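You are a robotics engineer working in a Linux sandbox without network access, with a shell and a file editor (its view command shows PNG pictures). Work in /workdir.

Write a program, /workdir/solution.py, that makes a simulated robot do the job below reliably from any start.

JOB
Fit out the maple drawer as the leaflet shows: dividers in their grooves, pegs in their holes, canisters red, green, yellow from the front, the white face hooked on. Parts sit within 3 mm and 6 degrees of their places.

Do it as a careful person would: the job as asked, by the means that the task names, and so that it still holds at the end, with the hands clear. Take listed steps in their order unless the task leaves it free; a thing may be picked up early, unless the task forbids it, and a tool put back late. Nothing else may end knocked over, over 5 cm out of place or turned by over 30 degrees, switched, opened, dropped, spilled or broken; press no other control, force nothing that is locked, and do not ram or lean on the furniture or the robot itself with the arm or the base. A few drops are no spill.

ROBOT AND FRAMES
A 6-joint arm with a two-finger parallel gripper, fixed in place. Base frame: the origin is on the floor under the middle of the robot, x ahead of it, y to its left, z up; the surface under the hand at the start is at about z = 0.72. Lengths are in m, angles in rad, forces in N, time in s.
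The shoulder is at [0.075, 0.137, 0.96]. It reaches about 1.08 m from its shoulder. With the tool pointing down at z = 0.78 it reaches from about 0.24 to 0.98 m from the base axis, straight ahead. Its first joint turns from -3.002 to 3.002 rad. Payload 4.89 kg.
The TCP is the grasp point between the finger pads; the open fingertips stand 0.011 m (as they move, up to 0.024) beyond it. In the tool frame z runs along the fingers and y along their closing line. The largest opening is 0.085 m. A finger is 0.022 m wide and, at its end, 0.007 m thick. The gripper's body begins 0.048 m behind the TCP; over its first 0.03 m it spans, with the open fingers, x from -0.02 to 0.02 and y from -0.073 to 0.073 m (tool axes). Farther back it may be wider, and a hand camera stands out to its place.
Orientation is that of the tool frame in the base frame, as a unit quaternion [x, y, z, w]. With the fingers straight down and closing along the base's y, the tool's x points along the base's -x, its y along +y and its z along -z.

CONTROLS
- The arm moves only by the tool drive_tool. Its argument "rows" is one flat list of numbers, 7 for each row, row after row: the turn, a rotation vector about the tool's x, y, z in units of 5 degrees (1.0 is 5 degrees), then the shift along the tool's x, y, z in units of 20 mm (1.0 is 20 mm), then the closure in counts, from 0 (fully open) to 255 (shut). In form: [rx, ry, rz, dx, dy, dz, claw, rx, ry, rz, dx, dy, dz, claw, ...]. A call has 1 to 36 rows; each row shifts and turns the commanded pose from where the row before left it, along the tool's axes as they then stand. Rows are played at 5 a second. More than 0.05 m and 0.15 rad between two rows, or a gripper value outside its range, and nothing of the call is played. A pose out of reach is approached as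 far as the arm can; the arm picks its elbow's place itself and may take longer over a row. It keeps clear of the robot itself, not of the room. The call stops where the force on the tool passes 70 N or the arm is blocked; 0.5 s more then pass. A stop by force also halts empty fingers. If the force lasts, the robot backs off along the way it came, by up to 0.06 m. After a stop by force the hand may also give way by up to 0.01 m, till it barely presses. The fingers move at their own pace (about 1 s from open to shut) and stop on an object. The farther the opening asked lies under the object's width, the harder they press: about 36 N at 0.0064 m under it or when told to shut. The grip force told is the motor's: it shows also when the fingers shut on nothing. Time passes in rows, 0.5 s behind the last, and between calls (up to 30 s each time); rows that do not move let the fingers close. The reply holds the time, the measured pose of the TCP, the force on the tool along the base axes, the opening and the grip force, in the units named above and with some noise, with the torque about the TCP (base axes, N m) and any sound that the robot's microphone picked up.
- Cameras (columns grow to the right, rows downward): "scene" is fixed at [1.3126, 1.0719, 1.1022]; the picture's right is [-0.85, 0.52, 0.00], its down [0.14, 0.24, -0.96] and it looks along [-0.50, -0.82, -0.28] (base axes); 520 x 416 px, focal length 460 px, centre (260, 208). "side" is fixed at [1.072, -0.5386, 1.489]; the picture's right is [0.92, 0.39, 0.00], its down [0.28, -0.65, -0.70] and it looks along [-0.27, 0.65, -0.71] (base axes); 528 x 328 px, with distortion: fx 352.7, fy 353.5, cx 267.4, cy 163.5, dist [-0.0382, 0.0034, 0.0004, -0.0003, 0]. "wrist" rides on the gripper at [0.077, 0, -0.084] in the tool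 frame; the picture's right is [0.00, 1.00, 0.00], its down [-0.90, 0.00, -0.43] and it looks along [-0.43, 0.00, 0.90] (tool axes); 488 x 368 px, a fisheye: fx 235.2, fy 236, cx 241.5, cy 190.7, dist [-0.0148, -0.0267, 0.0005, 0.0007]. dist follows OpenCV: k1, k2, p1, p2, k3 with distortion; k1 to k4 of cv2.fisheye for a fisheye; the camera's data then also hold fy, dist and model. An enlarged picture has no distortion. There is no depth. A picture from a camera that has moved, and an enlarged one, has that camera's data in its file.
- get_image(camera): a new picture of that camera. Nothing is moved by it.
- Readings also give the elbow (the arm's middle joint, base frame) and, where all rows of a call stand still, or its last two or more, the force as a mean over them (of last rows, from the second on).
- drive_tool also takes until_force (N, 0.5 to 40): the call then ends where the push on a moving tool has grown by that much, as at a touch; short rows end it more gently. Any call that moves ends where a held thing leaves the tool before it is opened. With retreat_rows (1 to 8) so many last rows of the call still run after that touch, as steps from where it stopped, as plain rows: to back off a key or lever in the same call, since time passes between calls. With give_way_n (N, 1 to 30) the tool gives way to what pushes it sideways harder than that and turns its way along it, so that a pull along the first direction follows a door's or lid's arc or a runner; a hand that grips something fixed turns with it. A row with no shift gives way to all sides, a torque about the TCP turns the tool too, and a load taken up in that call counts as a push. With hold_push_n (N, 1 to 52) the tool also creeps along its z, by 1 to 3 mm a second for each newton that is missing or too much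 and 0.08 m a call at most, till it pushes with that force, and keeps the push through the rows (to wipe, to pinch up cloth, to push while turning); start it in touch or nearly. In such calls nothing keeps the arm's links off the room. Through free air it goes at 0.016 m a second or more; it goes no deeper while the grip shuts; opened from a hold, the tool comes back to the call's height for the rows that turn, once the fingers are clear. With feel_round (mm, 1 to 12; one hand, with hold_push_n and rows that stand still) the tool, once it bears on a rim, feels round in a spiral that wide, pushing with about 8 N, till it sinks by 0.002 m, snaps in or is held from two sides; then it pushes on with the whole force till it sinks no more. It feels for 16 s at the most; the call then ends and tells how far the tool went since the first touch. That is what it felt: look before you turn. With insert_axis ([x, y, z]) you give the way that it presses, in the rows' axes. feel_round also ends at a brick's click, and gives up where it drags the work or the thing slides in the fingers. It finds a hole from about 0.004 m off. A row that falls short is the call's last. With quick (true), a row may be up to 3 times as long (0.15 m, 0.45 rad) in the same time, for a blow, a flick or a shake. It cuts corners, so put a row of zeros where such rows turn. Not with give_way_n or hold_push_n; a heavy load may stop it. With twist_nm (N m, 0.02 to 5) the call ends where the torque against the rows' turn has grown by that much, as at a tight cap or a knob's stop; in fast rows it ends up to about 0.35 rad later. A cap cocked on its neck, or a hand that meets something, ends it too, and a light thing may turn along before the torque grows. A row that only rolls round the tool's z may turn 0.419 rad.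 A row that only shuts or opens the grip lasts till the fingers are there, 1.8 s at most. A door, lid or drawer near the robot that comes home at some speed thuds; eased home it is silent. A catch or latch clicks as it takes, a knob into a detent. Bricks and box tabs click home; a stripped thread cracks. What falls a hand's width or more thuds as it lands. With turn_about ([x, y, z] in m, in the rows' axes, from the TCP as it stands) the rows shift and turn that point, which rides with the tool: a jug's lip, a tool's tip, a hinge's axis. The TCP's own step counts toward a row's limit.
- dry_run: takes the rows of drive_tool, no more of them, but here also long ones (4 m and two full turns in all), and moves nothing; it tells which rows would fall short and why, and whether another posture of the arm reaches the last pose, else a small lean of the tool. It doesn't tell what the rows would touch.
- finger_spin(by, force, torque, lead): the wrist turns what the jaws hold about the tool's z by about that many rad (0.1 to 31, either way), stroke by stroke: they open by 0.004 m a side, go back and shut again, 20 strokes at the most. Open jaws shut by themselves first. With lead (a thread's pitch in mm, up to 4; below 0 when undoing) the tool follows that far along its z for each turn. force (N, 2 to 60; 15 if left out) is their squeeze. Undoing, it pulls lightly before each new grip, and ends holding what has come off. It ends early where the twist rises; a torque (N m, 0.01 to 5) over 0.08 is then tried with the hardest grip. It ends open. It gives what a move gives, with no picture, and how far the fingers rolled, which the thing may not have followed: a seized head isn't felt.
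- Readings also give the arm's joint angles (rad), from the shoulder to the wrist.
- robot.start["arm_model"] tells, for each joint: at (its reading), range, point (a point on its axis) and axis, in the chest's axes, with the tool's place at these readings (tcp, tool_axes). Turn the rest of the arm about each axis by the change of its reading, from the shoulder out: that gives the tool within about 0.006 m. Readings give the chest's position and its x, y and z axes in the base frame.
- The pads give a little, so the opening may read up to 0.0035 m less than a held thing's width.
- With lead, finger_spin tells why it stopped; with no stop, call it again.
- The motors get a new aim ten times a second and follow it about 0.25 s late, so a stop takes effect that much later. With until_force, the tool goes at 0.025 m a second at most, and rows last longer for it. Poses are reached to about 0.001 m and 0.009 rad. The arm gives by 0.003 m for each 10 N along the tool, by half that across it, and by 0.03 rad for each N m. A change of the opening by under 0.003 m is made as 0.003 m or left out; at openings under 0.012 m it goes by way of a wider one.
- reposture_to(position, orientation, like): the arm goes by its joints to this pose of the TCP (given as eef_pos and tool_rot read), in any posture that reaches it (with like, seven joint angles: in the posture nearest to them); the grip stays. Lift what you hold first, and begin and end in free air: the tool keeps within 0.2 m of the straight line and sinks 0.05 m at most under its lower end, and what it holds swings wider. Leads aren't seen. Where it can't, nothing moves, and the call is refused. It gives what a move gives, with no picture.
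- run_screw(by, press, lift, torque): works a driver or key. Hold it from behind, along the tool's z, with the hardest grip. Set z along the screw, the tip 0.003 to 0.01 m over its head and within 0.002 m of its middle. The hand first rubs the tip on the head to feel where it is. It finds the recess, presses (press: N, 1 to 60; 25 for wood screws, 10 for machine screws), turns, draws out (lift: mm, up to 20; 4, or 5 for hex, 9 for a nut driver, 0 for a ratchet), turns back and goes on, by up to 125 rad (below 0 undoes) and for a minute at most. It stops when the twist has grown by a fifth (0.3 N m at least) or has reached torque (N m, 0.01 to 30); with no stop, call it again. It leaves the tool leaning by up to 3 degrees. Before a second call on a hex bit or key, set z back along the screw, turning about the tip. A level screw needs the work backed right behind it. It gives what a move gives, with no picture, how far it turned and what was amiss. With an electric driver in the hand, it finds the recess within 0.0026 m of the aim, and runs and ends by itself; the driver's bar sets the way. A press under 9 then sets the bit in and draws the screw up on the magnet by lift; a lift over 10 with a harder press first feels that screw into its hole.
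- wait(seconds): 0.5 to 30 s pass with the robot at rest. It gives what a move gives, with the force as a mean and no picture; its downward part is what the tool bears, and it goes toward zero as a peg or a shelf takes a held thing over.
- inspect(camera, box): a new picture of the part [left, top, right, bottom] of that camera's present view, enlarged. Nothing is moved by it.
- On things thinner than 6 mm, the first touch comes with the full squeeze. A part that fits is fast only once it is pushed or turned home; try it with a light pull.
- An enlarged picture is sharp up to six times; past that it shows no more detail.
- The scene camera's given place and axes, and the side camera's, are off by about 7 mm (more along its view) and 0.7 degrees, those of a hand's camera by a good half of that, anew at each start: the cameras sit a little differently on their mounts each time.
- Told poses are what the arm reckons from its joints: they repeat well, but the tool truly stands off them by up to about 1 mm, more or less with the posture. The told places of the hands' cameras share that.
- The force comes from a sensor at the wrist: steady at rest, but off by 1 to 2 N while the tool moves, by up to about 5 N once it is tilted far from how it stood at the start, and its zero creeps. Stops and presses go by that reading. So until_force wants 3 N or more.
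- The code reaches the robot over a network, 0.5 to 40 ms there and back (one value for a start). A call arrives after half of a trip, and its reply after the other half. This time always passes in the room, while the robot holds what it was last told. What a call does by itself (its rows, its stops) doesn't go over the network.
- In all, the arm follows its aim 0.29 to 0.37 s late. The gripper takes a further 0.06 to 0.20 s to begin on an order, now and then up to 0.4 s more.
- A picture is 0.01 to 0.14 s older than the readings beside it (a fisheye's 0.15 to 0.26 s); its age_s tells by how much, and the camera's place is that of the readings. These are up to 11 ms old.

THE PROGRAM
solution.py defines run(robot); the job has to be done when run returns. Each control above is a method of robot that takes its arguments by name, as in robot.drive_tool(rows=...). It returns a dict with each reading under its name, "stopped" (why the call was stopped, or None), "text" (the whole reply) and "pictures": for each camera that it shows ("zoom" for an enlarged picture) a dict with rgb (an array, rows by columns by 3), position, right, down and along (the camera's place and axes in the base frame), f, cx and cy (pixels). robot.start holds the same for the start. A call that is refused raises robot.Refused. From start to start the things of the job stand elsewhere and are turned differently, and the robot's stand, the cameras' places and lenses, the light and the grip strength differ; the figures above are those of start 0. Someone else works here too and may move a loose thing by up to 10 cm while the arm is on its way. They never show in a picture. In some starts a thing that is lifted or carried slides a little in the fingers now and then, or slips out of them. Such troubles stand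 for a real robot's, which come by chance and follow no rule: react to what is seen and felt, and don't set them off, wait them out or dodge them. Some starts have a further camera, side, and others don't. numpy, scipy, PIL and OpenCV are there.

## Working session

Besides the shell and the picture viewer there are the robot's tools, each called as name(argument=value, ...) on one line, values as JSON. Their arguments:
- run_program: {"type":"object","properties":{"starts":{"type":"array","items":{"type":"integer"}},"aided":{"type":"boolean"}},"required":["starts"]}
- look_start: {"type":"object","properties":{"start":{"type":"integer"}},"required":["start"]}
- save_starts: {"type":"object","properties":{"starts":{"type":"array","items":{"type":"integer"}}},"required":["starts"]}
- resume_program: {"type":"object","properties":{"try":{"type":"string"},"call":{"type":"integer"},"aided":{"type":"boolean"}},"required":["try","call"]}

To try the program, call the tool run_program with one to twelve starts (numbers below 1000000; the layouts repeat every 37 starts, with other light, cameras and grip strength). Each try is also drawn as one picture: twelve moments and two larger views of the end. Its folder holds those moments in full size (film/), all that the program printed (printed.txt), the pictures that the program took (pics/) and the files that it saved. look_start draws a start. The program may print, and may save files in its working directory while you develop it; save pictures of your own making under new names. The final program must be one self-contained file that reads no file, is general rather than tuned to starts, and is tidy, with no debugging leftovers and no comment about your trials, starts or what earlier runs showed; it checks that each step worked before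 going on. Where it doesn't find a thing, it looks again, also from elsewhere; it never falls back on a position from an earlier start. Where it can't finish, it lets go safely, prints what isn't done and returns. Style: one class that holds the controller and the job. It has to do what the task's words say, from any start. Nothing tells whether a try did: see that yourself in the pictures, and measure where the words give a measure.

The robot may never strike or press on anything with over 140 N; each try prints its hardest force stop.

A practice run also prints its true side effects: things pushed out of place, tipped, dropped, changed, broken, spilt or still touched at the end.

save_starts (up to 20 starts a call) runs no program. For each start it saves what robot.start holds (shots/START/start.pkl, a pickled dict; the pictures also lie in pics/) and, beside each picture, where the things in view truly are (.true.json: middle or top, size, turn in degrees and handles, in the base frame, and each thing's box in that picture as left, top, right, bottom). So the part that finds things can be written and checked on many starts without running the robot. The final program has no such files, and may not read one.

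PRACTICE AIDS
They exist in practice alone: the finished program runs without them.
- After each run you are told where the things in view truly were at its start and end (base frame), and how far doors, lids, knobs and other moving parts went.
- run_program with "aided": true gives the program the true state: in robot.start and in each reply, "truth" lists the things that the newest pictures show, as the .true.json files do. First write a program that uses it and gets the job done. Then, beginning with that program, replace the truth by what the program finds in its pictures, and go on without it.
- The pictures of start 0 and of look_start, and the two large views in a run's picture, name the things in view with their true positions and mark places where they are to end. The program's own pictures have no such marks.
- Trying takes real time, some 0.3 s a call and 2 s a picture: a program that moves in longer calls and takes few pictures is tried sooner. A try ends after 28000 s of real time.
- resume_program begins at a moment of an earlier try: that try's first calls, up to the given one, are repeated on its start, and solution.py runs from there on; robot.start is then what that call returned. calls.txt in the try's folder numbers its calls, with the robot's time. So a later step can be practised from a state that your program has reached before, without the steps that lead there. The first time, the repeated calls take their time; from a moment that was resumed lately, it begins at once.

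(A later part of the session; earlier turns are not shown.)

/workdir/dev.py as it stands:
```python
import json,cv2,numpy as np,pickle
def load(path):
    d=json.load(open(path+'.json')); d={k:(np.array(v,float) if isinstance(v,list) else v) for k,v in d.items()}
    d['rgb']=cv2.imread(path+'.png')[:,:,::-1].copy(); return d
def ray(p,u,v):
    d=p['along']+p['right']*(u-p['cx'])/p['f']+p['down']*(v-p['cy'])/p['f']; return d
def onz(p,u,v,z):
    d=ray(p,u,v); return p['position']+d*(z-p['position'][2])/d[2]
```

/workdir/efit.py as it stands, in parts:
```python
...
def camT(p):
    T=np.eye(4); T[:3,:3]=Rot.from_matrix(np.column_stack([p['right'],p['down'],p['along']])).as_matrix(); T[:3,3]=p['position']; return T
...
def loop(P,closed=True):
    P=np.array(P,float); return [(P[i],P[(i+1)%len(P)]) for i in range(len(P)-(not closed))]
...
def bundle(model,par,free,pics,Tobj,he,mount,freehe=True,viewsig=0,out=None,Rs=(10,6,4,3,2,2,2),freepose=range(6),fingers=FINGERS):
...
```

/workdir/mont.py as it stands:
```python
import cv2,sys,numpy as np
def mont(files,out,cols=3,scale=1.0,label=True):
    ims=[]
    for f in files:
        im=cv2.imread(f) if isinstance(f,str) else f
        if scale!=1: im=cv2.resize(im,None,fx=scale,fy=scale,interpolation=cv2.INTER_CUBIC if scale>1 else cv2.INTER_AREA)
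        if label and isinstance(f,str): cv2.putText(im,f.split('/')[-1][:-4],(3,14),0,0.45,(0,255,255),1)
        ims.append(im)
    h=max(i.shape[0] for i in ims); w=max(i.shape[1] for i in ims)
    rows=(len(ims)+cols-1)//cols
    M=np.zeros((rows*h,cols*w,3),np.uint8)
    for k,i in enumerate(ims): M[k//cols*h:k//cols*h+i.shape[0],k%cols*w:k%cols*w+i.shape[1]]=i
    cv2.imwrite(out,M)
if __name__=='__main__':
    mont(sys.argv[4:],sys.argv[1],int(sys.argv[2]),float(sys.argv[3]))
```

View /workdir/view/a.png

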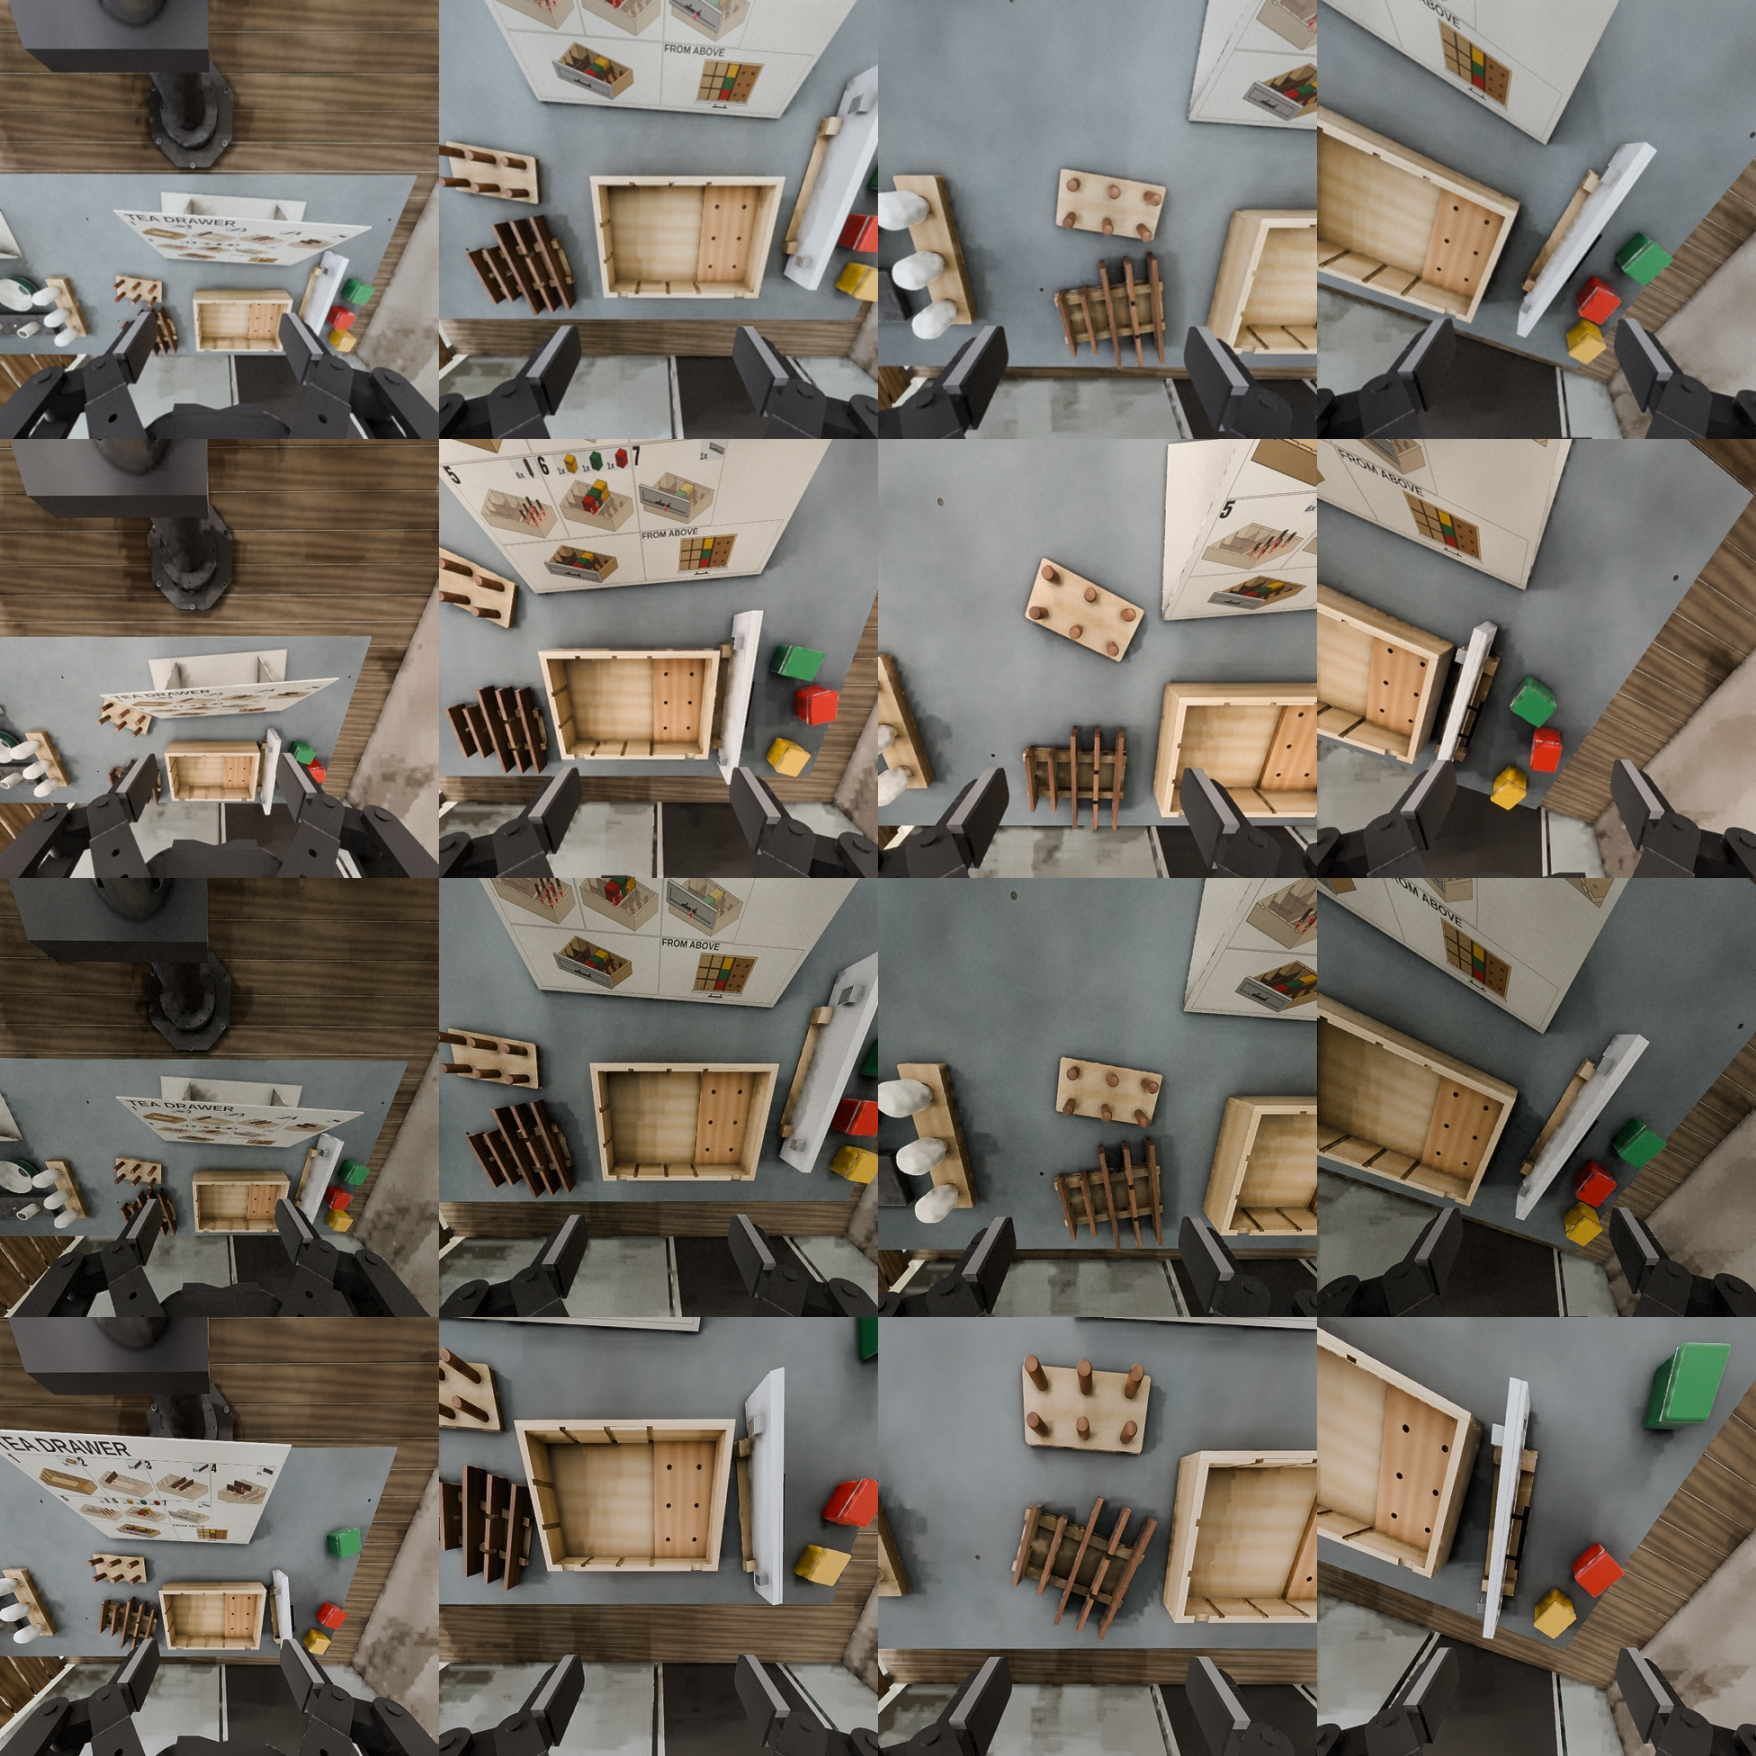

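```bash
cd /workdir && python3 - <<'E'
import pickle,cv2
from mont import mont
log=pickle.load(open('runs/008_start0/log.pkl','rb'))
print([(l['name'],l['pic']['rgb'].shape,round(l['pic']['f'])) for l in log])
mont([l['pic']['rgb'][:,:,::-1].copy() for l in log if l['pic']['rgb'].shape[0]==488],'view/a.png',4,0.9)
log=pickle.load(open('runs/006_start0/log.pkl','rb'))
mont([l['pic']['rgb'][:,:,::-1].copy() for l in log[16:]],'view/b.png',4,0.9)
for l in log: print(l['p'],round(l['pic']['f']),l['pic']['along'])
E
cat fit_rest.py f2.py f3.py
```

```text
[('peg', (488, 488, 3), 897), ('peg', (416, 520, 3), 6833), ('peg', (328, 528, 3), 3505), ('short', (488, 488, 3), 404), ('short', (416, 520, 3), 3986), ('short', (328, 528, 3), 1692), ('long', (488, 488, 3), 320), ('long', (488, 488, 3), 114), ('long', (416, 520, 3), 2333), ('long', (328, 528, 3), 1205), ('can', (488, 488, 3), 428), ('can', (416, 520, 3), 3137), ('can', (328, 528, 3), 4236), ('face', (488, 488, 3), 320), ('face', (488, 488, 3), 114), ('face', (416, 520, 3), 966), ('face', (328, 528, 3), 1103), ('leaf', (488, 488, 3), 801)]
[0.8141 0.2248 1.0059] 430 [ 1.183e-01 -6.000e-04 -9.930e-01]
[0.8141 0.2248 1.0059] 1165 [ 1.182e-01 -5.000e-04 -9.930e-01]
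[0.8141 0.2248 1.0059] 1188 [ 1.181e-01 -5.000e-04 -9.930e-01]
[0.8141 0.2248 1.0059] 1273 [ 1.181e-01 -4.000e-04 -9.930e-01]
[0.8141 0.2248 1.0059] 1257 [ 1.18e-01 -4.00e-04 -9.93e-01]
[0.8141 0.2248 1.0059] 1464 [ 1.18e-01 -4.00e-04 -9.93e-01]
[0.8141 0.2248 1.0059] 1242 [ 1.179e-01 -4.000e-04 -9.930e-01]
[0.7482 0.2304 0.9943] 430 [ 0.4273 -0.0028 -0.9041]
[0.7482 0.2304 0.9943] 1024 [ 0.4272 -0.0028 -0.9041]
[0.7482 0.2304 0.9943] 1057 [ 0.4272 -0.0028 -0.9041]
[0.7482 0.2304 0.9943] 1419 [ 0.4272 -0.0028 -0.9041]
[0.7482 0.2304 0.9943] 1405 [ 0.4272 -0.0028 -0.9041]
[0.7482 0.2304 0.9943] 1446 [ 0.4271 -0.0028 -0.9042]
[0.7482 0.2304 0.9943] 1250 [ 0.4271 -0.0028 -0.9042]
[0.8042 0.2957 0.9945] 428 [ 0.0734 -0.419  -0.905 ]
[0.8036 0.164  0.9934] 428 [ 0.0789  0.4266 -0.901 ]
[0.8809 0.2307 0.9608] 367 [-0.5548  0.0435 -0.8308]
[0.8655 0.2117 0.9674] 383 [-0.4031  0.148  -0.9032]
[ 0.8403 -0.122   0.9288] 484 [ 4.318e-01 -4.000e-04 -9.020e-01]
[ 0.8497 -0.1411  0.8727] 357 [ 0.1542  0.4316 -0.8888]
[ 0.8497 -0.1411  0.8727] 646 [ 0.1543  0.4316 -0.8888]
[ 0.8497 -0.1411  0.8727] 822 [ 0.1543  0.4315 -0.8888]
[ 0.6693 -0.129   0.9029] 620 [ 0.4305 -0.006  -0.9026]
[0.7297 0.4154 0.9162] 269 [ 0.0019  0.646  -0.7634]
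[0.7297 0.4154 0.9162] 1517 [ 0.0019  0.646  -0.7633]
[0.7297 0.4154 0.9162] 1485 [ 0.002   0.646  -0.7633]
[0.6942 0.4898 0.9309] 267 [ 0.434   0.0018 -0.9009]
[0.6942 0.4898 0.9309] 1188 [ 0.434   0.0018 -0.9009]
[0.6942 0.4898 0.9309] 1820 [ 0.434   0.0019 -0.901 ]
[0.7196 0.5207 0.9504] 476 [ 0.4733  0.3345 -0.8149]
[0.7196 0.5207 0.9504] 1506 [ 0.4734  0.3345 -0.8149]
[0.7196 0.5207 0.9504] 1053 [ 0.4734  0.3345 -0.8148]
from dev import *; from efit import *
log=pickle.load(open('runs/006_start0/log.pkl','rb'))
T=np.eye(4); T[:3,:3]=log[0]['R']; T[:3,3]=log[0]['p']; mount=np.linalg.inv(T)@camT(log[0]['pic'])
for l in log: l['pic']['group']=tuple(l['p'])
pics=[l['pic'] for l in log]; he=np.array([.33,3.92,-6.3,-6.4,-1.5,-.4])/1000
def boxe(lo,hi):
    (a,b,c),(d,e,f)=lo,hi
    return loop([(a,b,f),(d,b,f),(d,e,f),(a,e,f)])+loop([(a,b,c),(d,b,c),(d,e,c),(a,e,c)])+[((x,y,c),(x,y,f)) for x in(a,d) for y in(b,e)]
def face(P):
    L,t,H=P['L'],P['t'],P['H']; B=[((-L,0,0),(L,t,H))]
    E=boxe(*B[0])
    for s in(-1,1):
        c=s*P['hx']; w=P['hw']/2; top=((c-w,-P['hd'],P['hz']-P['ht']),(c+w,0,P['hz'])); lip=((c-w,-P['hd'],P['hb']),(c+w,-P['hd']+P['ht'],P['hz']))
        B+=[top,lip]
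        E+=loop([(c-w,0,P['hz']),(c-w,-P['hd'],P['hz']),(c+w,-P['hd'],P['hz']),(c+w,0,P['hz'])])
        for x in(c-w,c+w): E+=loop([(x,-P['hd'],P['hz']),(x,-P['hd'],P['hb']),(x,-P['hd']+P['ht'],P['hb']),(x,-P['hd']+P['ht'],P['hz']-P['ht']),(x,0,P['hz']-P['ht'])],False)
        E+=[((c-w,-P['hd'],P['hb']),(c+w,-P['hd'],P['hb']))]
    return E,B,[0]*len(E)
from fit_rest import *
par={k:v/1000 for k,v in dict(L=174.5,t=18,H=90,hx=124.3,hw=20,hd=16.5,hz=74,ht=3,hb=51).items()}
T=se3(np.array([.7317,.4865,.7267,0,0,np.radians(-3.3)]))
P,T,h=bundle(face,par,[],pics[23:29:3],T,he,mount,freehe=False,Rs=(8,5,3,2),freepose=[0,1,5],viewsig=.001)
P,T,h=bundle(face,P,list(par),pics[23:29],T,he,mount,freehe=False,Rs=(8,6,5,3,2),out=('view/a.png',[0,1,3,5]),freepose=[0,1,5],viewsig=.001,fingers=FINGERS[2:])
# dividers
def rack(P):
    E=[];B=[];pol=[]
    for i in range(5):
        L=P['L'] if i<3 else P['S']; y=-P['sp']*i+P['y%d'%i]; x=P['x%d'%i]; t=P['t']/2; H=.045
        if i==1:
            xs=[-L,-P['n']-P['nw']/2,-P['n']+P['nw']/2,P['n']-P['nw']/2,P['n']+P['nw']/2,L]
            for a,b in zip(xs[::2],xs[1::2]):
                e=boxe((x+a,y-t,0),(x+b,y+t,H)); E+=e[:4]+e[8:]; pol+=[0]*8; B+=[((x+a,y-t,0),(x+b,y+t,H))]
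            B+=[((x-L,y-t,0),(x+L,y+t,H/2))]
        else:
            e=boxe((x-L,y-t,0),(x+L,y+t,H)); E+=e[:4]+e[8:]; pol+=[0]*8; B+=[((x-L,y-t,0),(x+L,y+t,H))]
    return E,B,pol
par={k:v/1000 for k,v in dict(L=103.5,S=61,sp=40,t=8,n=34.6,nw=9.3,**{c+str(i):0 for c in 'xy' for i in range(5)}).items()}
T=se3(np.array([.874,-.043,.7267,0,0,np.radians(10)]))
P,T,h=bundle(rack,par,[],pics[18:20],T,he,mount,freehe=False,Rs=(6,5,3,2),freepose=[0,1,5],viewsig=.001)
P,T,h=bundle(rack,P,['L','S','t','n','nw']+[c+str(i) for c in 'xy' for i in range(1,5)],pics[18:22],T,he,mount,freehe=False,Rs=(4,3,2),freepose=[0,1,2,5],viewsig=.0005,out=('view/b.png',[0,1,2,3]))
import efit
from fit_drawer import *
par={k:v/1000 for k,v in dict(X=112,Y=162,xi=100,yl=-150,yr=150,gw=9.2,gd=4,nw=22,nd=6,F=8,B=20,g1=-92.6,g2=-26.5,g3=36.4,s1=-34,s2=34,ny=122,hx=62,hx0=0,h1=69,h2=123,hr=4.3,by=41.9).items()}
pics=[l['pic'] for l in log[:18]]; T=se3(np.array([.817,.23,.7205,0,0,0])); h=np.array([.3,3.9,-1,-6.4,-1.4,0])/1000
P,T,h=bundle(drawer,par,[],pics,T,h,mount,Rs=(5,3,2),viewsig=.0003)
P,T,h=bundle(drawer,P,list(par)[2:],pics,T,h,mount,Rs=(2,2),viewsig=.0003)
for d in (-.5,.5):
    q=[dict(p,cx=p['cx']+d,cy=p['cy']+d) for p in pics]; print(d); bundle(drawer,P,[],q,T,h,mount,Rs=(2,2),viewsig=1e-9+.0003)
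```

View /workdir/view/a.png

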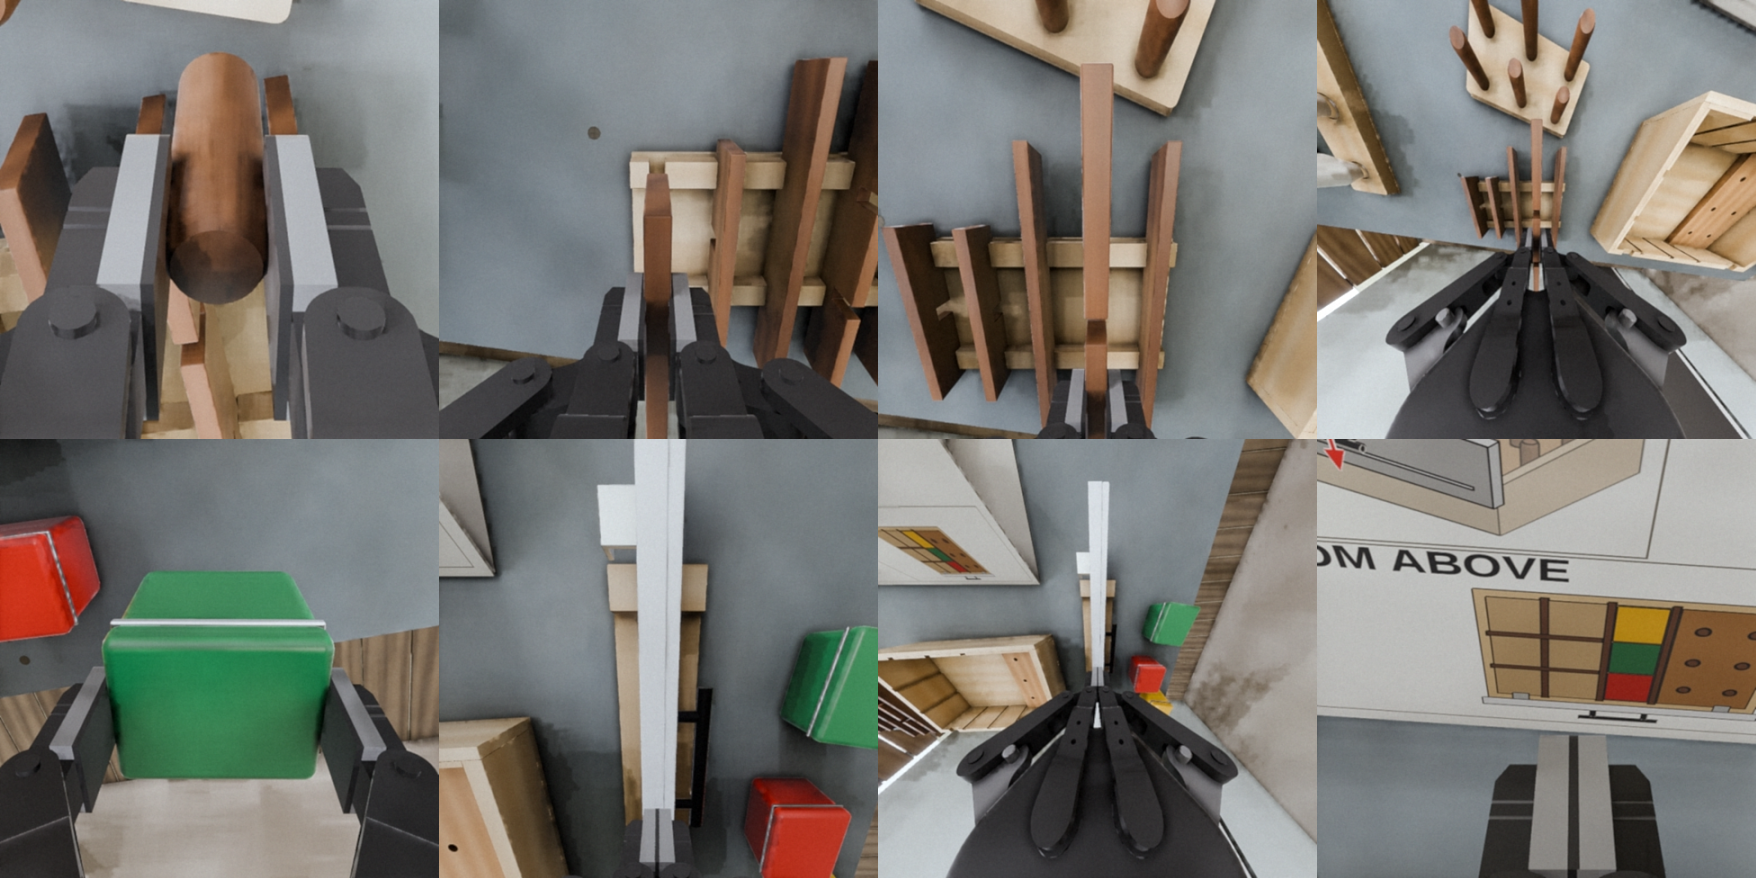

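View /workdir/view/b.png

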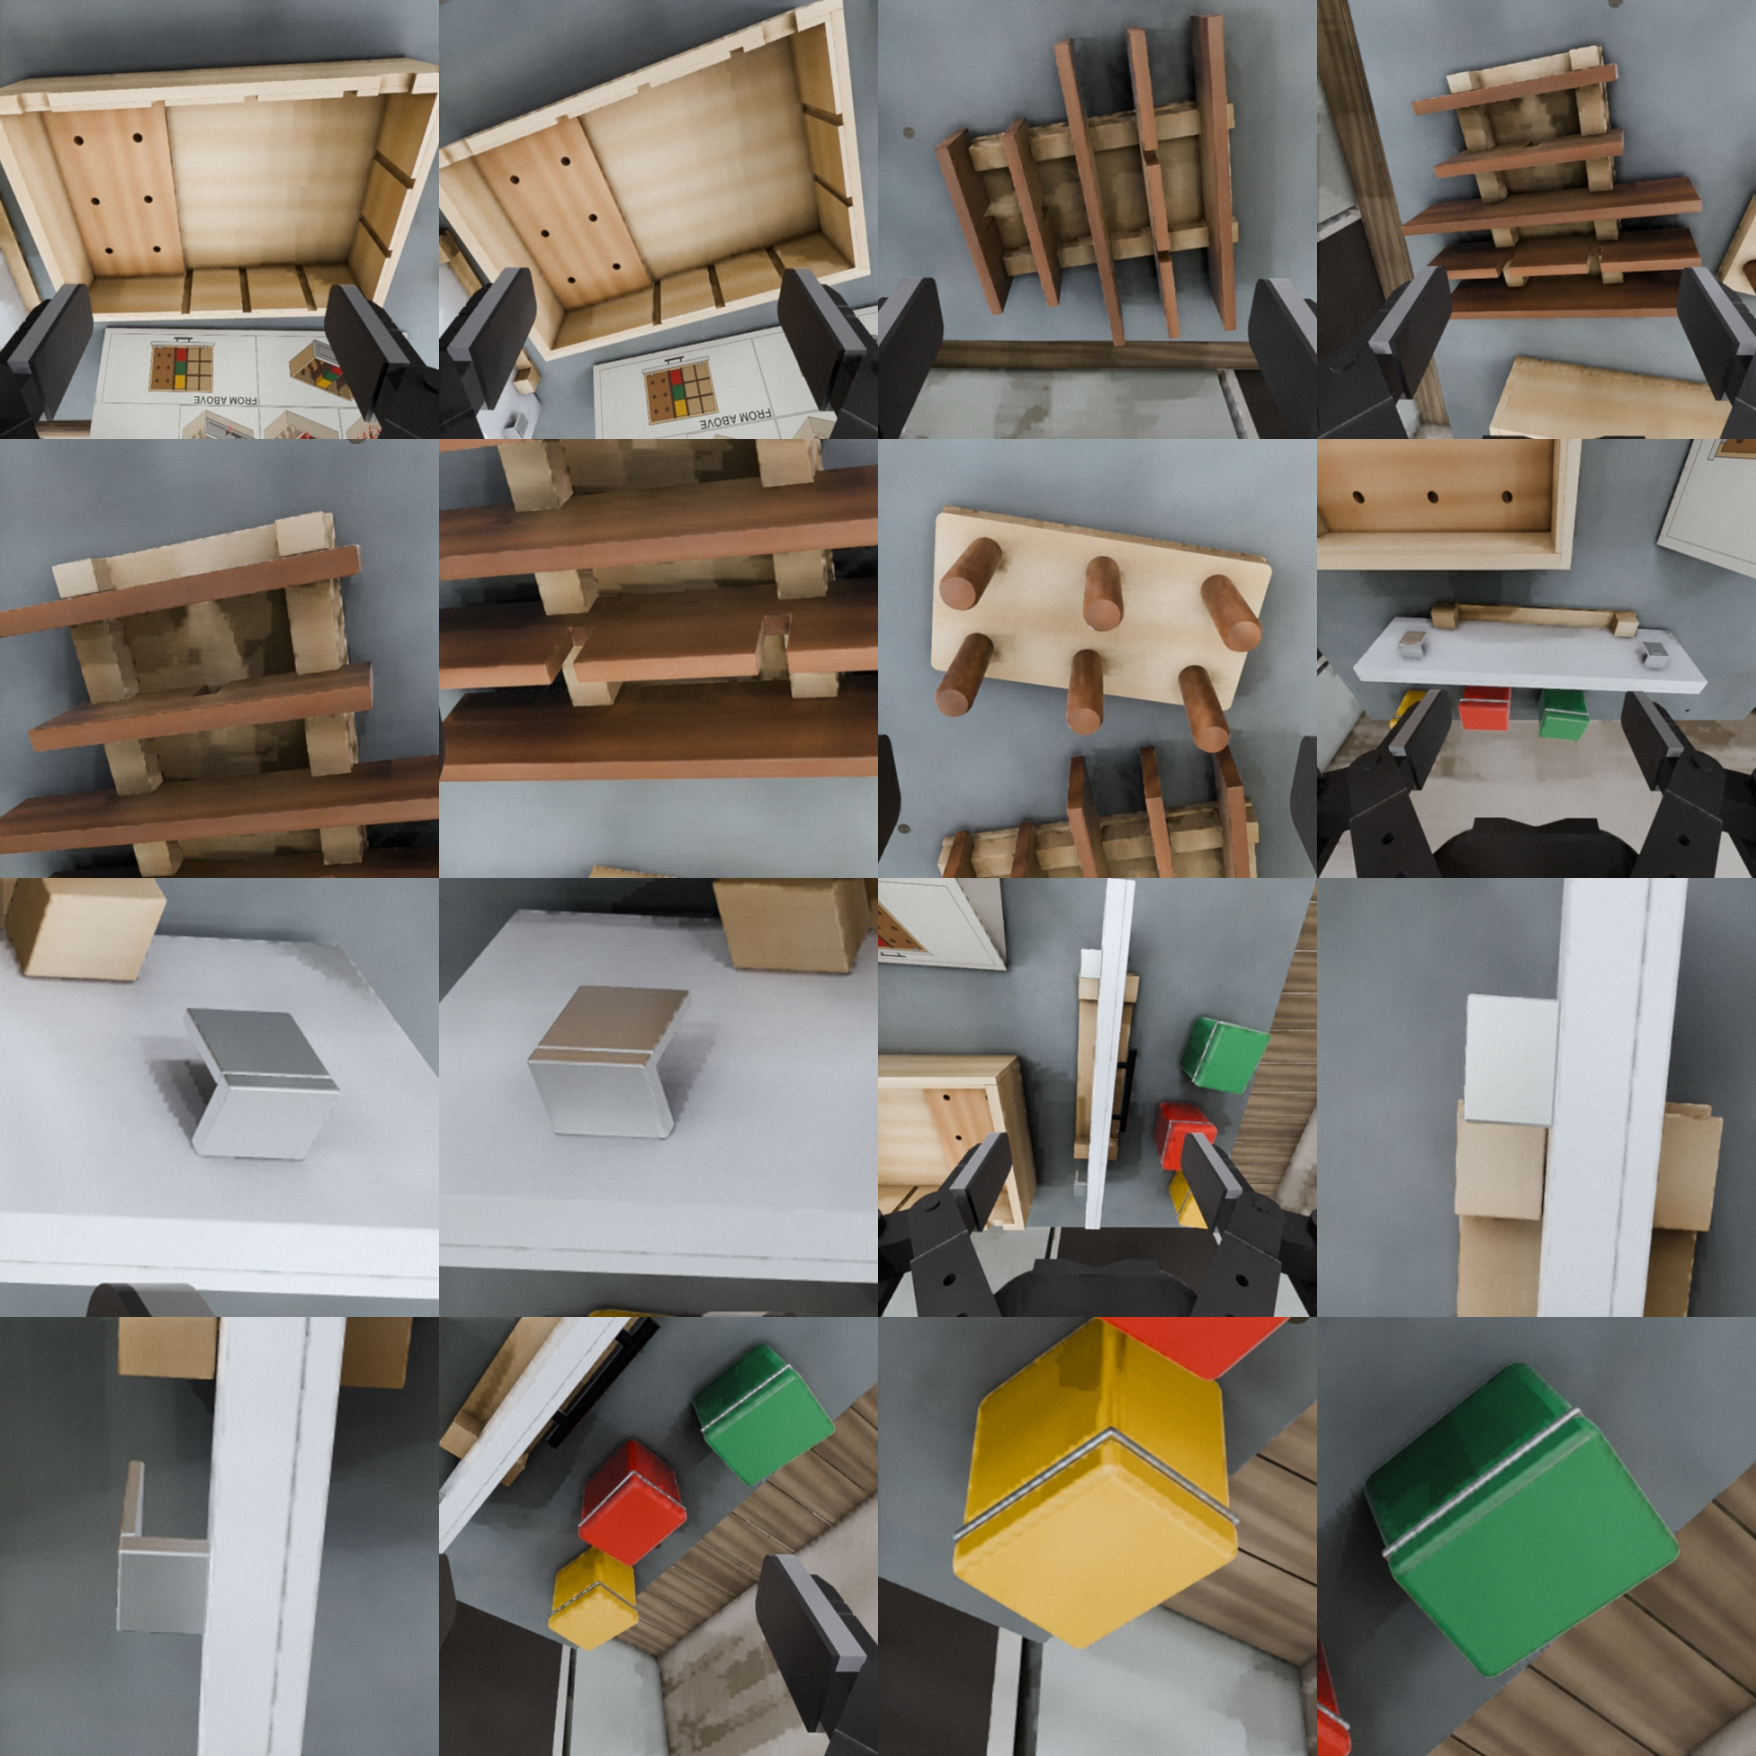

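```bash
cd /workdir && python3 reach.py; python3 - <<'E'
import pickle,numpy as np
for s in (0,7,34,20):
    d=pickle.load(open(f'shots/{s}/start.pkl','rb'))
    print(s,d['eef_pos'],d['chest position'],d['chest axes'])
print(d.keys()); print(d['arm_model'])
E
```

```text
0 r 1.061 [(-0.032, 65, 10), (-0.02, 45, 0), (0.005, 45, 10)]
1 r 1.057 [(-0.037, 70, -10), (-0.018, 45, 0), (0.01, 45, 0)]
2 r 1.004 [(0.01, 35, 10), (0.032, 30, 10), (0.045, 25, 10)]
3 r 1.043 [(-0.033, 60, -20), (0.007, 45, 0), (0.03, 40, 10)]
4 r 1.027 [(-0.008, 45, 0), (0.027, 45, 0), (0.049, 40, 10)]
6 r 0.988 [(0.044, 40, 10), (0.072, 40, 10), (0.09, 35, 10)]
8 r 1.038 [(-0.027, 45, 0), (0.012, 45, 10), (0.036, 40, 0)]
9 r 1.061 [(-0.034, 70, 10), (-0.023, 45, 0), (0.005, 45, 0)]
10 r 1.016 [(0.003, 40, 10), (0.028, 35, 10), (0.042, 30, 10)]
11 r 1.049 [(-0.032, 60, 30), (-0.002, 45, 0), (0.023, 40, 0)]
13 r 1.031 [(-0.011, 45, 0), (0.02, 40, 10), (0.037, 35, 10)]
14 r 1.030 [(-0.012, 45, 0), (0.025, 40, 0), (0.044, 40, 10)]
16 r 1.059 [(-0.032, 55, -10), (-0.019, 45, 0), (0.009, 45, 0)]
18 r 0.919 [(0.082, 35, -10), (0.099, 35, -20), (0.111, 30, -20)]
19 r 1.044 [(-0.031, 45, 30), (0.003, 40, 10), (0.021, 40, 10)]
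21 r 0.985 [(0.048, 40, 10), (0.076, 35, 0), (0.093, 35, 10)]
23 r 0.974 [(0.06, 40, 10), (0.08, 30, 20), (0.091, 25, 10)]
24 r 0.975 [(0.059, 40, 10), (0.085, 35, 10), (0.097, 30, 10)]
25 r 0.987 [(0.046, 40, 0), (0.071, 35, 0), (0.088, 35, -10)]
26 r 0.924 [(0.09, 35, -10), (0.11, 30, -10), (0.122, 30, -10)]
29 r 0.994 [(0.038, 40, 10), (0.066, 35, 10), (0.08, 30, 10)]
31 r 1.005 [(0.021, 40, 0), (0.048, 40, 0), (0.065, 40, -10)]
32 r 1.018 [(0.006, 45, 0), (0.039, 40, 10), (0.057, 35, 10)]
33 r 0.965 [(0.058, 35, 0), (0.081, 35, -10), (0.095, 35, -10)]
34 r 1.058 [(-0.032, 70, 10), (-0.019, 45, 10), (0.004, 40, 10)]
35 r 0.919 [(0.106, 35, -10), (0.124, 30, 0), (0.133, 20, -10)]
36 r 1.055 [(-0.033, 70, -10), (-0.014, 45, 0), (0.013, 45, 0)]
0 [0.5564, 0.0795, 1.0282] [0.0001, 0.0, 0.96] [[1.0, -0.0002, 0.0], [0.0002, 1.0, 0.0], [0.0, 0.0, 1.0]]
7 [0.4459, -0.361, 1.0465] [-0.0001, 0.0002, 0.9599] [[1.0, 0.0, 0.0], [0.0, 1.0, 0.0], [0.0, 0.0, 1.0]]
34 [0.6099, 0.0439, 1.0618] [-0.0001, 0.0, 0.9602] [[1.0, 0.0, 0.0], [0.0, 1.0, 0.0], [0.0, 0.0, 1.0]]
20 [0.4741, -0.4019, 1.042] [0.0, 0.0, 0.9599] [[1.0, 0.0, 0.0], [0.0, 1.0, 0.0], [0.0, 0.0, 1.0]]
dict_keys(['stopped', 'text', 'time', 'eef_pos', 'tool_rot', 'contact_force', 'torque', 'gripper_width', 'grip_force', 'joint angles', 'elbow', 'chest position', 'chest axes', 'pictures', 'arm_model'])
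{'at': [-1.00479, 0.19076, 0.0, 1.62054, 1.8113, 1.57045, -1.00496], 'range': [[-2.96706, 2.96706], [-1.65806, 1.95477], [0.0, 0.0], [0.03491, 2.86234], [-1.15192, 4.76475], [-2.96706, 2.96706], [-3.05433, 3.05433]], 'point': [[0.06, 0.0, 0.0], [0.1765, 0.074, 0.0], [0.1765, 0.074, 0.0], [0.1091, -0.0643, 0.4173], [0.3133, -0.3856, 0.3239], [0.4205, -0.3175, 0.3239], [0.4742, -0.4019, 0.2239]], 'axis': [[0.0, 0.0, 1.0], [0.844, 0.5363, 0.0], [0.0, 0.0, 0.0], [0.844, 0.5363, 0.0], [-0.844, -0.5363, 0.0], [-0.5363, 0.844, -0.0001], [0.0003, 0.0001, -1.0]], 'slides': [False, False, False, False, False, False, False], 'tcp': [0.4742, -0.4019, 0.0819], 'tool_axes': [[-1.0, -0.0002, -0.0003], [-0.0002, 1.0, 0.0001], [0.0003, 0.0001, -1.0]]}
```

```bash
cd /workdir && cat runs/008_start0/printed.txt | tail -20; cat > f4.py <<'E'
from dev import *; from efit import *
for s,c,yaw in [(0,(.501,.19),87),(37,(.501,.19),87),(34,None,None),(7,None,None)]:
    log,tr=pickle.load(open(f'runs/007_start{s}/log.pkl','rb'))
    L=[t for x in tr for t in (x if isinstance(x,list) else [x]) if isinstance(t,dict) and t.get('name')=='leaflet']
    print(s,L[:1], type(tr), len(tr), type(tr[0]))
E
python3 f4.py; python3 - <<'E'
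import json,numpy as np
for s in range(37):
    T=[]
    for c in ['side','scene','wrist']:
        T+=json.load(open(f'shots/{s}/pics/000_{c}.true.json'))['things']
    g=lambda n:list({tuple(t['centre']):t for t in T if n in t['name']}.values())
    f=lambda n:' '.join('(%.3f %.3f %3d)'%(t['centre'][0],t['centre'][1],t['yaw']) for t in g(n)[:1]) or '-'
    pg=np.array([t['centre'] for t in g('peg')])
    print(s,'L',f('leaflet'),'D',f('maple'),'N',f('long notched'),'P',pg.mean(0)[:2].round(3),g('peg')[0]['yaw'],'F',f('face'),'G',f('green'),'R',f('red'),'Y',f('yellow'))
E
```

```text
shut 0.0081 36.1 [-0.24 -0.25  0.04] [0.0, -0.06, 0.0]
up 0.0081 [-0.12 -0.19 -0.56] [0.04, 0.02, -0.01]
back [ 0.8768 -0.2056  0.7756] [ 0.   0.  -0.1]
long down [ 0.8804 -0.0836  0.7756] [-0.07 -0.13 -0.07]
shut 0.0081 36.0 [-0.1   0.08  0.18] [-0.01, 0.0, 0.01]
up 0.0081 [ 0.11 -0.17 -0.47] [0.03, 0.06, -0.02]
back [ 0.8806 -0.0828  0.7761] [ 0.  -0.2 -0.3]
can down [0.6908 0.6246 0.7906] [ 0.17  0.09 -0.17]
shut 0.0639 35.4 [0.   0.01 0.1 ] [0.02, -0.02, 0.0]
up 0.0639 [-0.28  0.09 -1.01] [-0.06, -0.03, -0.02]
back [0.6902 0.6243 0.7911] [ 0.   0.3 -0.9]
face down [0.7313 0.4942 0.8294] [ 0.03  0.26 -0.06]
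shut 0.018 36.2 [0.01 0.48 0.47] [-0.03, -0.01, 0.01]
STOP stopped in row 5: the held thing left the tool; the commanded pose is now the measured one
up 0.0 [-0.5  0.3 -0.3] [-0.08, -0.05, -0.02]
STOP stopped in row 6: the force on the tool changed by as much as was asked; the commanded pose now lies on the row's line, as far along as the tool got
back [0.7314 0.4946 0.8395] [0.1 0.1 0.9]
STOP stopped in row 9: the force on the tool changed by as much as was asked; the commanded pose now lies on the row's line, as far along as the tool got
push [0.8006 0.3752 0.8142] [ 0.   0.4 -0.1]
[0.8006 0.3752 0.8145] [ 0.11  0.12 -0.22]
0 [{'name': 'leaflet', 'centre': [0.501, 0.19, 0.853], 'size': [0.42, 0.193, 0.265], 'yaw': 87.0, 'tilt': 0, 'foot_top_z': [0.72, 0.985]}] <class 'list'> 19 <class 'dict'>
37 [{'name': 'leaflet', 'centre': [0.501, 0.19, 0.853], 'size': [0.42, 0.193, 0.265], 'yaw': 87.0, 'tilt': 0, 'foot_top_z': [0.72, 0.985]}] <class 'list'> 20 <class 'dict'>
34 [{'name': 'leaflet', 'centre': [0.545, 0.153, 0.853], 'size': [0.42, 0.193, 0.265], 'yaw': 94.0, 'tilt': 0, 'foot_top_z': [0.72, 0.985]}] <class 'list'> 19 <class 'dict'>
7 [{'name': 'leaflet', 'centre': [0.374, 0.034, 0.853], 'size': [0.42, 0.193, 0.265], 'yaw': 88.0, 'tilt': 0, 'foot_top_z': [0.72, 0.985]}] <class 'list'> 20 <class 'dict'>
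0 L (0.501 0.190  87) D - N (0.879 -0.083 100) P [ 0.697 -0.13 ] 81.0 F (0.730 0.500 177) G (0.691 0.625  79) R (0.799 0.600  86) Y (0.906 0.640  80)
1 L (0.458 0.150  92) D - N (0.855 -0.022  91) P [ 0.672 -0.129] 89.0 F (0.750 0.513 171) G (0.639 0.636  85) R (0.769 0.640  71) Y (0.915 0.622   3)
2 L (0.566 0.035  92) D - N (0.906 -0.167 101) P [ 0.732 -0.284] 77.0 F (0.831 0.328 -173) G (0.777 0.444 111) R (0.874 0.489  94) Y (0.964 0.437 104)
3 L (0.523 0.167  87) D - N (0.930 -0.176  96) P [ 0.697 -0.225] 70.0 F (0.848 0.315 173) G (0.690 0.490 107) R (0.867 0.468  79) Y (0.997 0.457 -92)
4 L (0.431 0.240  86) D - N (0.807 -0.090  79) P [ 0.596 -0.127] 117.0 F (0.750 0.457 -170) G (0.626 0.599 101) R (0.767 0.571 123) Y (0.898 0.594  94)
5 L - D - N (0.818 -0.219 106) P [ 0.64  -0.249] 96.0 F (0.728 0.343 174) G (0.637 0.474 150) R (0.768 0.434  88) Y (0.897 0.454 151)
6 L (0.476 0.045  88) D - N (0.863 -0.187  82) P [ 0.679 -0.192] 92.0 F (0.780 0.309 179) G (0.642 0.423 -41) R (0.821 0.475 113) Y (0.963 0.402  68)
7 L - D - N (0.764 -0.145  69) P [ 0.552 -0.165] 86.0 F (0.722 0.377 -167) G (0.474 0.507 -66) R (0.713 0.539  71) Y (0.825 0.514  76)
8 L (0.464 0.182  90) D - N (0.820 -0.059  96) P [ 0.635 -0.134] 74.0 F (0.732 0.476 179) G (0.541 0.554  90) R (0.764 0.604  78) Y (0.920 0.581 -154)
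9 L (0.495 0.181  82) D - N (0.906 -0.011  86) P [ 0.713 -0.136] 68.0 F (0.832 0.476 -168) G (0.708 0.622  78) R (0.812 0.639  72) Y (0.917 0.625 -57)
10 L (0.564 -0.020  95) D - N (0.939 -0.170  83) P [ 0.753 -0.205] 79.0 F (0.841 0.331 -173) G (0.688 0.450  83) R (0.856 0.496  96) Y (0.975 0.441 175)
11 L (0.519 0.120  91) D - N (0.943 -0.215  66) P [ 0.694 -0.208] 102.0 F (0.823 0.366 -178) G (0.686 0.479  82) R (0.876 0.476 -119) Y (0.987 0.490  76)
12 L - D - N (0.805 -0.179  84) P [ 0.623 -0.265] 99.0 F (0.765 0.361 174) G (0.583 0.471  69) R (0.754 0.471 -86) Y (0.853 0.491 146)
13 L (0.509 0.204  98) D - N (0.890 -0.020  94) P [ 0.706 -0.1  ] 97.0 F (0.783 0.492 179) G (0.667 0.603  64) R (0.818 0.591  46) Y (0.912 0.581  82)
14 L (0.502 0.111  89) D - N (0.867 -0.164  99) P [ 0.637 -0.212] 72.0 F (0.822 0.414 -173) G (0.683 0.529 104) R (0.809 0.543  68) Y (0.944 0.528  61)
15 L - D - N (0.837 -0.137 111) P [ 0.65  -0.148] 82.0 F (0.734 0.440 176) G (0.596 0.568  87) R (0.761 0.597  84) Y (0.929 0.586  92)
16 L (0.506 0.181  99) D - N (0.875 -0.071 107) P [ 0.675 -0.169] 68.0 F (0.769 0.483 -180) G (0.628 0.585 106) R (0.812 0.569  76) Y (0.941 0.588  85)
17 L - D - N (0.779 -0.039  98) P [ 0.57  -0.107] 79.0 F (0.674 0.447 -178) G (0.492 0.615 -47) R (0.728 0.597  54) Y (0.847 0.542 105)
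18 L (0.374 0.037  91) D - N (0.790 -0.215 101) P [ 0.563 -0.245] 86.0 F (0.732 0.325 174) G (0.614 0.485 -146) R (0.723 0.454 137) Y (0.836 0.493 136)
19 L (0.545 0.032  93) D - N (0.917 -0.171  82) P [ 0.717 -0.205] 86.0 F (0.777 0.345 178) G (0.700 0.495  82) R (0.862 0.459 102) Y (0.989 0.477 -69)
20 L - D - N (0.893 -0.133  87) P [ 0.698 -0.095] 109.0 F (0.820 0.411 -174) G (0.689 0.557  40) R (0.815 0.565  90) Y (0.913 0.568 109)
21 L (0.458 0.102  86) D - N (0.811 -0.144  84) P [ 0.636 -0.219] 83.0 F (0.723 0.387 179) G (0.601 0.499 -80) R (0.759 0.493  58) Y (0.926 0.469  87)
22 L - D - N (0.906 -0.103  85) P [ 0.662 -0.117] 95.0 F (0.733 0.460 178) G (0.630 0.555  56) R (0.799 0.575  89) Y (0.891 0.556  75)
23 L (0.502 0.018  97) D - N (0.881 -0.199  91) P [ 0.706 -0.228] 94.0 F (0.776 0.342 -168) G (0.704 0.492  98) R (0.804 0.486 130) Y (0.911 0.473  69)
24 L (0.473 0.065  87) D - N (0.896 -0.170  83) P [ 0.655 -0.233] 87.0 F (0.797 0.322 175) G (0.649 0.477  54) R (0.820 0.420  92) Y (0.936 0.429 124)
25 L (0.425 0.213  87) D - N (0.819 -0.186  91) P [ 0.57  -0.206] 66.0 F (0.735 0.390 -180) G (0.577 0.493 -10) R (0.769 0.487  80) Y (0.910 0.501  72)
26 L (0.417 0.076  94) D - N (0.774 -0.123 103) P [ 0.59  -0.173] 93.0 F (0.735 0.351 175) G (0.507 0.460 -180) R (0.721 0.475  -6) Y (0.860 0.462 -151)
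27 L - D - N (0.805 -0.006  86) P [ 0.631 -0.055] 95.0 F (0.746 0.525 -175) G (0.595 0.634  67) R (0.752 0.684  92) Y (0.849 0.646 104)
28 L - D - N (0.858 -0.133  89) P [ 0.662 -0.188] 64.0 F (0.747 0.479 180) G (0.541 0.569 -83) R (0.751 0.571  83) Y (0.866 0.576  70)
29 L (0.476 0.120  93) D - N (0.892 -0.114 120) P [ 0.684 -0.177] 76.0 F (0.783 0.407 178) G (0.662 0.516 -135) R (0.774 0.496  85) Y (0.888 0.550  86)
30 L - D - N (0.843 -0.039  72) P [ 0.558 -0.002] 97.0 F (0.734 0.475 -168) G (0.596 0.595 107) R (0.757 0.637 120) Y (0.856 0.590 -112)
31 L (0.365 0.292  90) D - N (0.758 -0.029  99) P [0.571 0.008] 98.0 F (0.712 0.539 -172) G (0.575 0.654 -24) R (0.704 0.665  77) Y (0.825 0.652 145)
32 L (0.465 0.144  84) D - N (0.823 -0.048  82) P [ 0.651 -0.127] 91.0 F (0.746 0.474 168) G (0.640 0.609 -131) R (0.768 0.598  -1) Y (0.861 0.628 130)
33 L (0.392 0.229  98) D - N (0.761 -0.112  90) P [ 0.521 -0.098] 95.0 F (0.708 0.406 -175) G (0.589 0.569  67) R (0.721 0.529 152) Y (0.853 0.550  77)
34 L (0.545 0.153  94) D - N (0.933 -0.151  88) P [ 0.646 -0.167] 65.0 F (0.862 0.347 -179) G (0.777 0.454 -12) R (0.865 0.521 105) Y (0.996 0.494  74)
35 L (0.421 0.033  87) D - N (0.798 -0.201  79) P [ 0.597 -0.233] 85.0 F (0.678 0.340 174) G (0.551 0.454 -85) R (0.717 0.446 103) Y (0.857 0.458  95)
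36 L (0.471 0.218  91) D - N (0.894 -0.064  65) P [ 0.641 -0.056] 83.0 F (0.815 0.483 175) G (0.702 0.606 112) R (0.812 0.622  94) Y (0.917 0.615  68)
```

```bash
cd /workdir && cat > f4.py <<'E'
from dev import *; from efit import *
log,tr=pickle.load(open('runs/007_start0/log.pkl','rb'))
print([(t['name'],t['centre'],t['size'],t['yaw']) for t in tr if 'peg' not in t['name'] or 'block' in t['name']])
T=np.eye(4); T[:3,:3]=log[0]['R']; T[:3,3]=log[0]['p']; mount=np.linalg.inv(T)@camT(log[0]['pic'])
for l in log: l['pic']['group']=tuple(l['p'])
pics=[l['pic'] for l in log]; he=np.array([-.1,4.1,-1.2,-6.5,0,-3.9])/1000
def leaf(P):
    w=P['w']; E=loop([(P['xt'],-w,P['zt']),(P['xf'],-w,P['zf']),(P['xf'],w,P['zf']),(P['xt'],w,P['zt'])])
    E+=loop([(P['xb']+.06,P['wb'],.003),(P['xb'],P['wb'],.003),(P['xb'],-P['wb'],.003),(P['xb']+.06,-P['wb'],.003)],False)
    return E,[],[0]*len(E)
par={k:v/1000 for k,v in dict(xt=-52,zt=264,xf=96,zf=2,w=210,xb=-96,wb=168).items()}
T=se3(np.array([.503,.19,.7207,0,0,np.radians(-3)]))
P,T,h=bundle(leaf,par,['xt','w','xb','wb','xf'],pics,T,he,mount,freehe=False,Rs=(10,8,5,3,2),freepose=[1,5],out=('view/a.png',[0,1,2,3]))
im=pics[0]['rgb'][190:310,100:430,::-1]; cv2.imwrite('view/b.png',cv2.resize(im,None,fx=4,fy=4,interpolation=cv2.INTER_CUBIC))
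E
python3 f4.py
```

```text
[('long notched divider', [0.879, -0.083, 0.748], [0.008, 0.207, 0.045], 100.0), ('long plain divider', [0.872, -0.043, 0.748], [0.008, 0.207, 0.045], 100.0), ('long plain divider', [0.886, -0.122, 0.748], [0.008, 0.207, 0.045], 100.0), ('short notched divider', [0.9, -0.201, 0.748], [0.008, 0.122, 0.045], 100.0), ('short notched divider', [0.893, -0.161, 0.748], [0.008, 0.122, 0.045], 100.0), ('red canister', [0.799, 0.6, 0.754], [0.052, 0.064, 0.068], 86.0), ('green canister', [0.691, 0.625, 0.754], [0.052, 0.064, 0.068], 79.0), ('yellow canister', [0.906, 0.64, 0.754], [0.052, 0.064, 0.068], 80.0), ('white drawer face', [0.73, 0.5, 0.771], [0.34, 0.06, 0.09], 177.0), ('leaflet', [0.501, 0.19, 0.853], [0.42, 0.193, 0.265], 87.0), ('maple drawer box', [0.815, 0.23, 0.759], [0.324, 0.224, 0.078], 90.0), ('peg block', [0.697, -0.13, 0.728], [0.156, 0.08, 0.016], 81.0), ('drawer front rest', [0.73, 0.496, 0.733], [0.06, 0.24, 0.026], 87.0)]
rms 0.166 inl 0.73 n 587
{'xt': (-56.46, 0.2), 'w': (210.73, 0.1), 'xb': (-95.94, 0.47), 'wb': (168.08, 2.68), 'xf': (96.48, 0.11)}
pose [0.503  0.1896 0.7207] [ 0.   -0.   -3.35] he [-0.1  4.1 -1.2 -6.5 -0.  -3.9] sd [0. 0. 0. 0. 0. 0.]
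```

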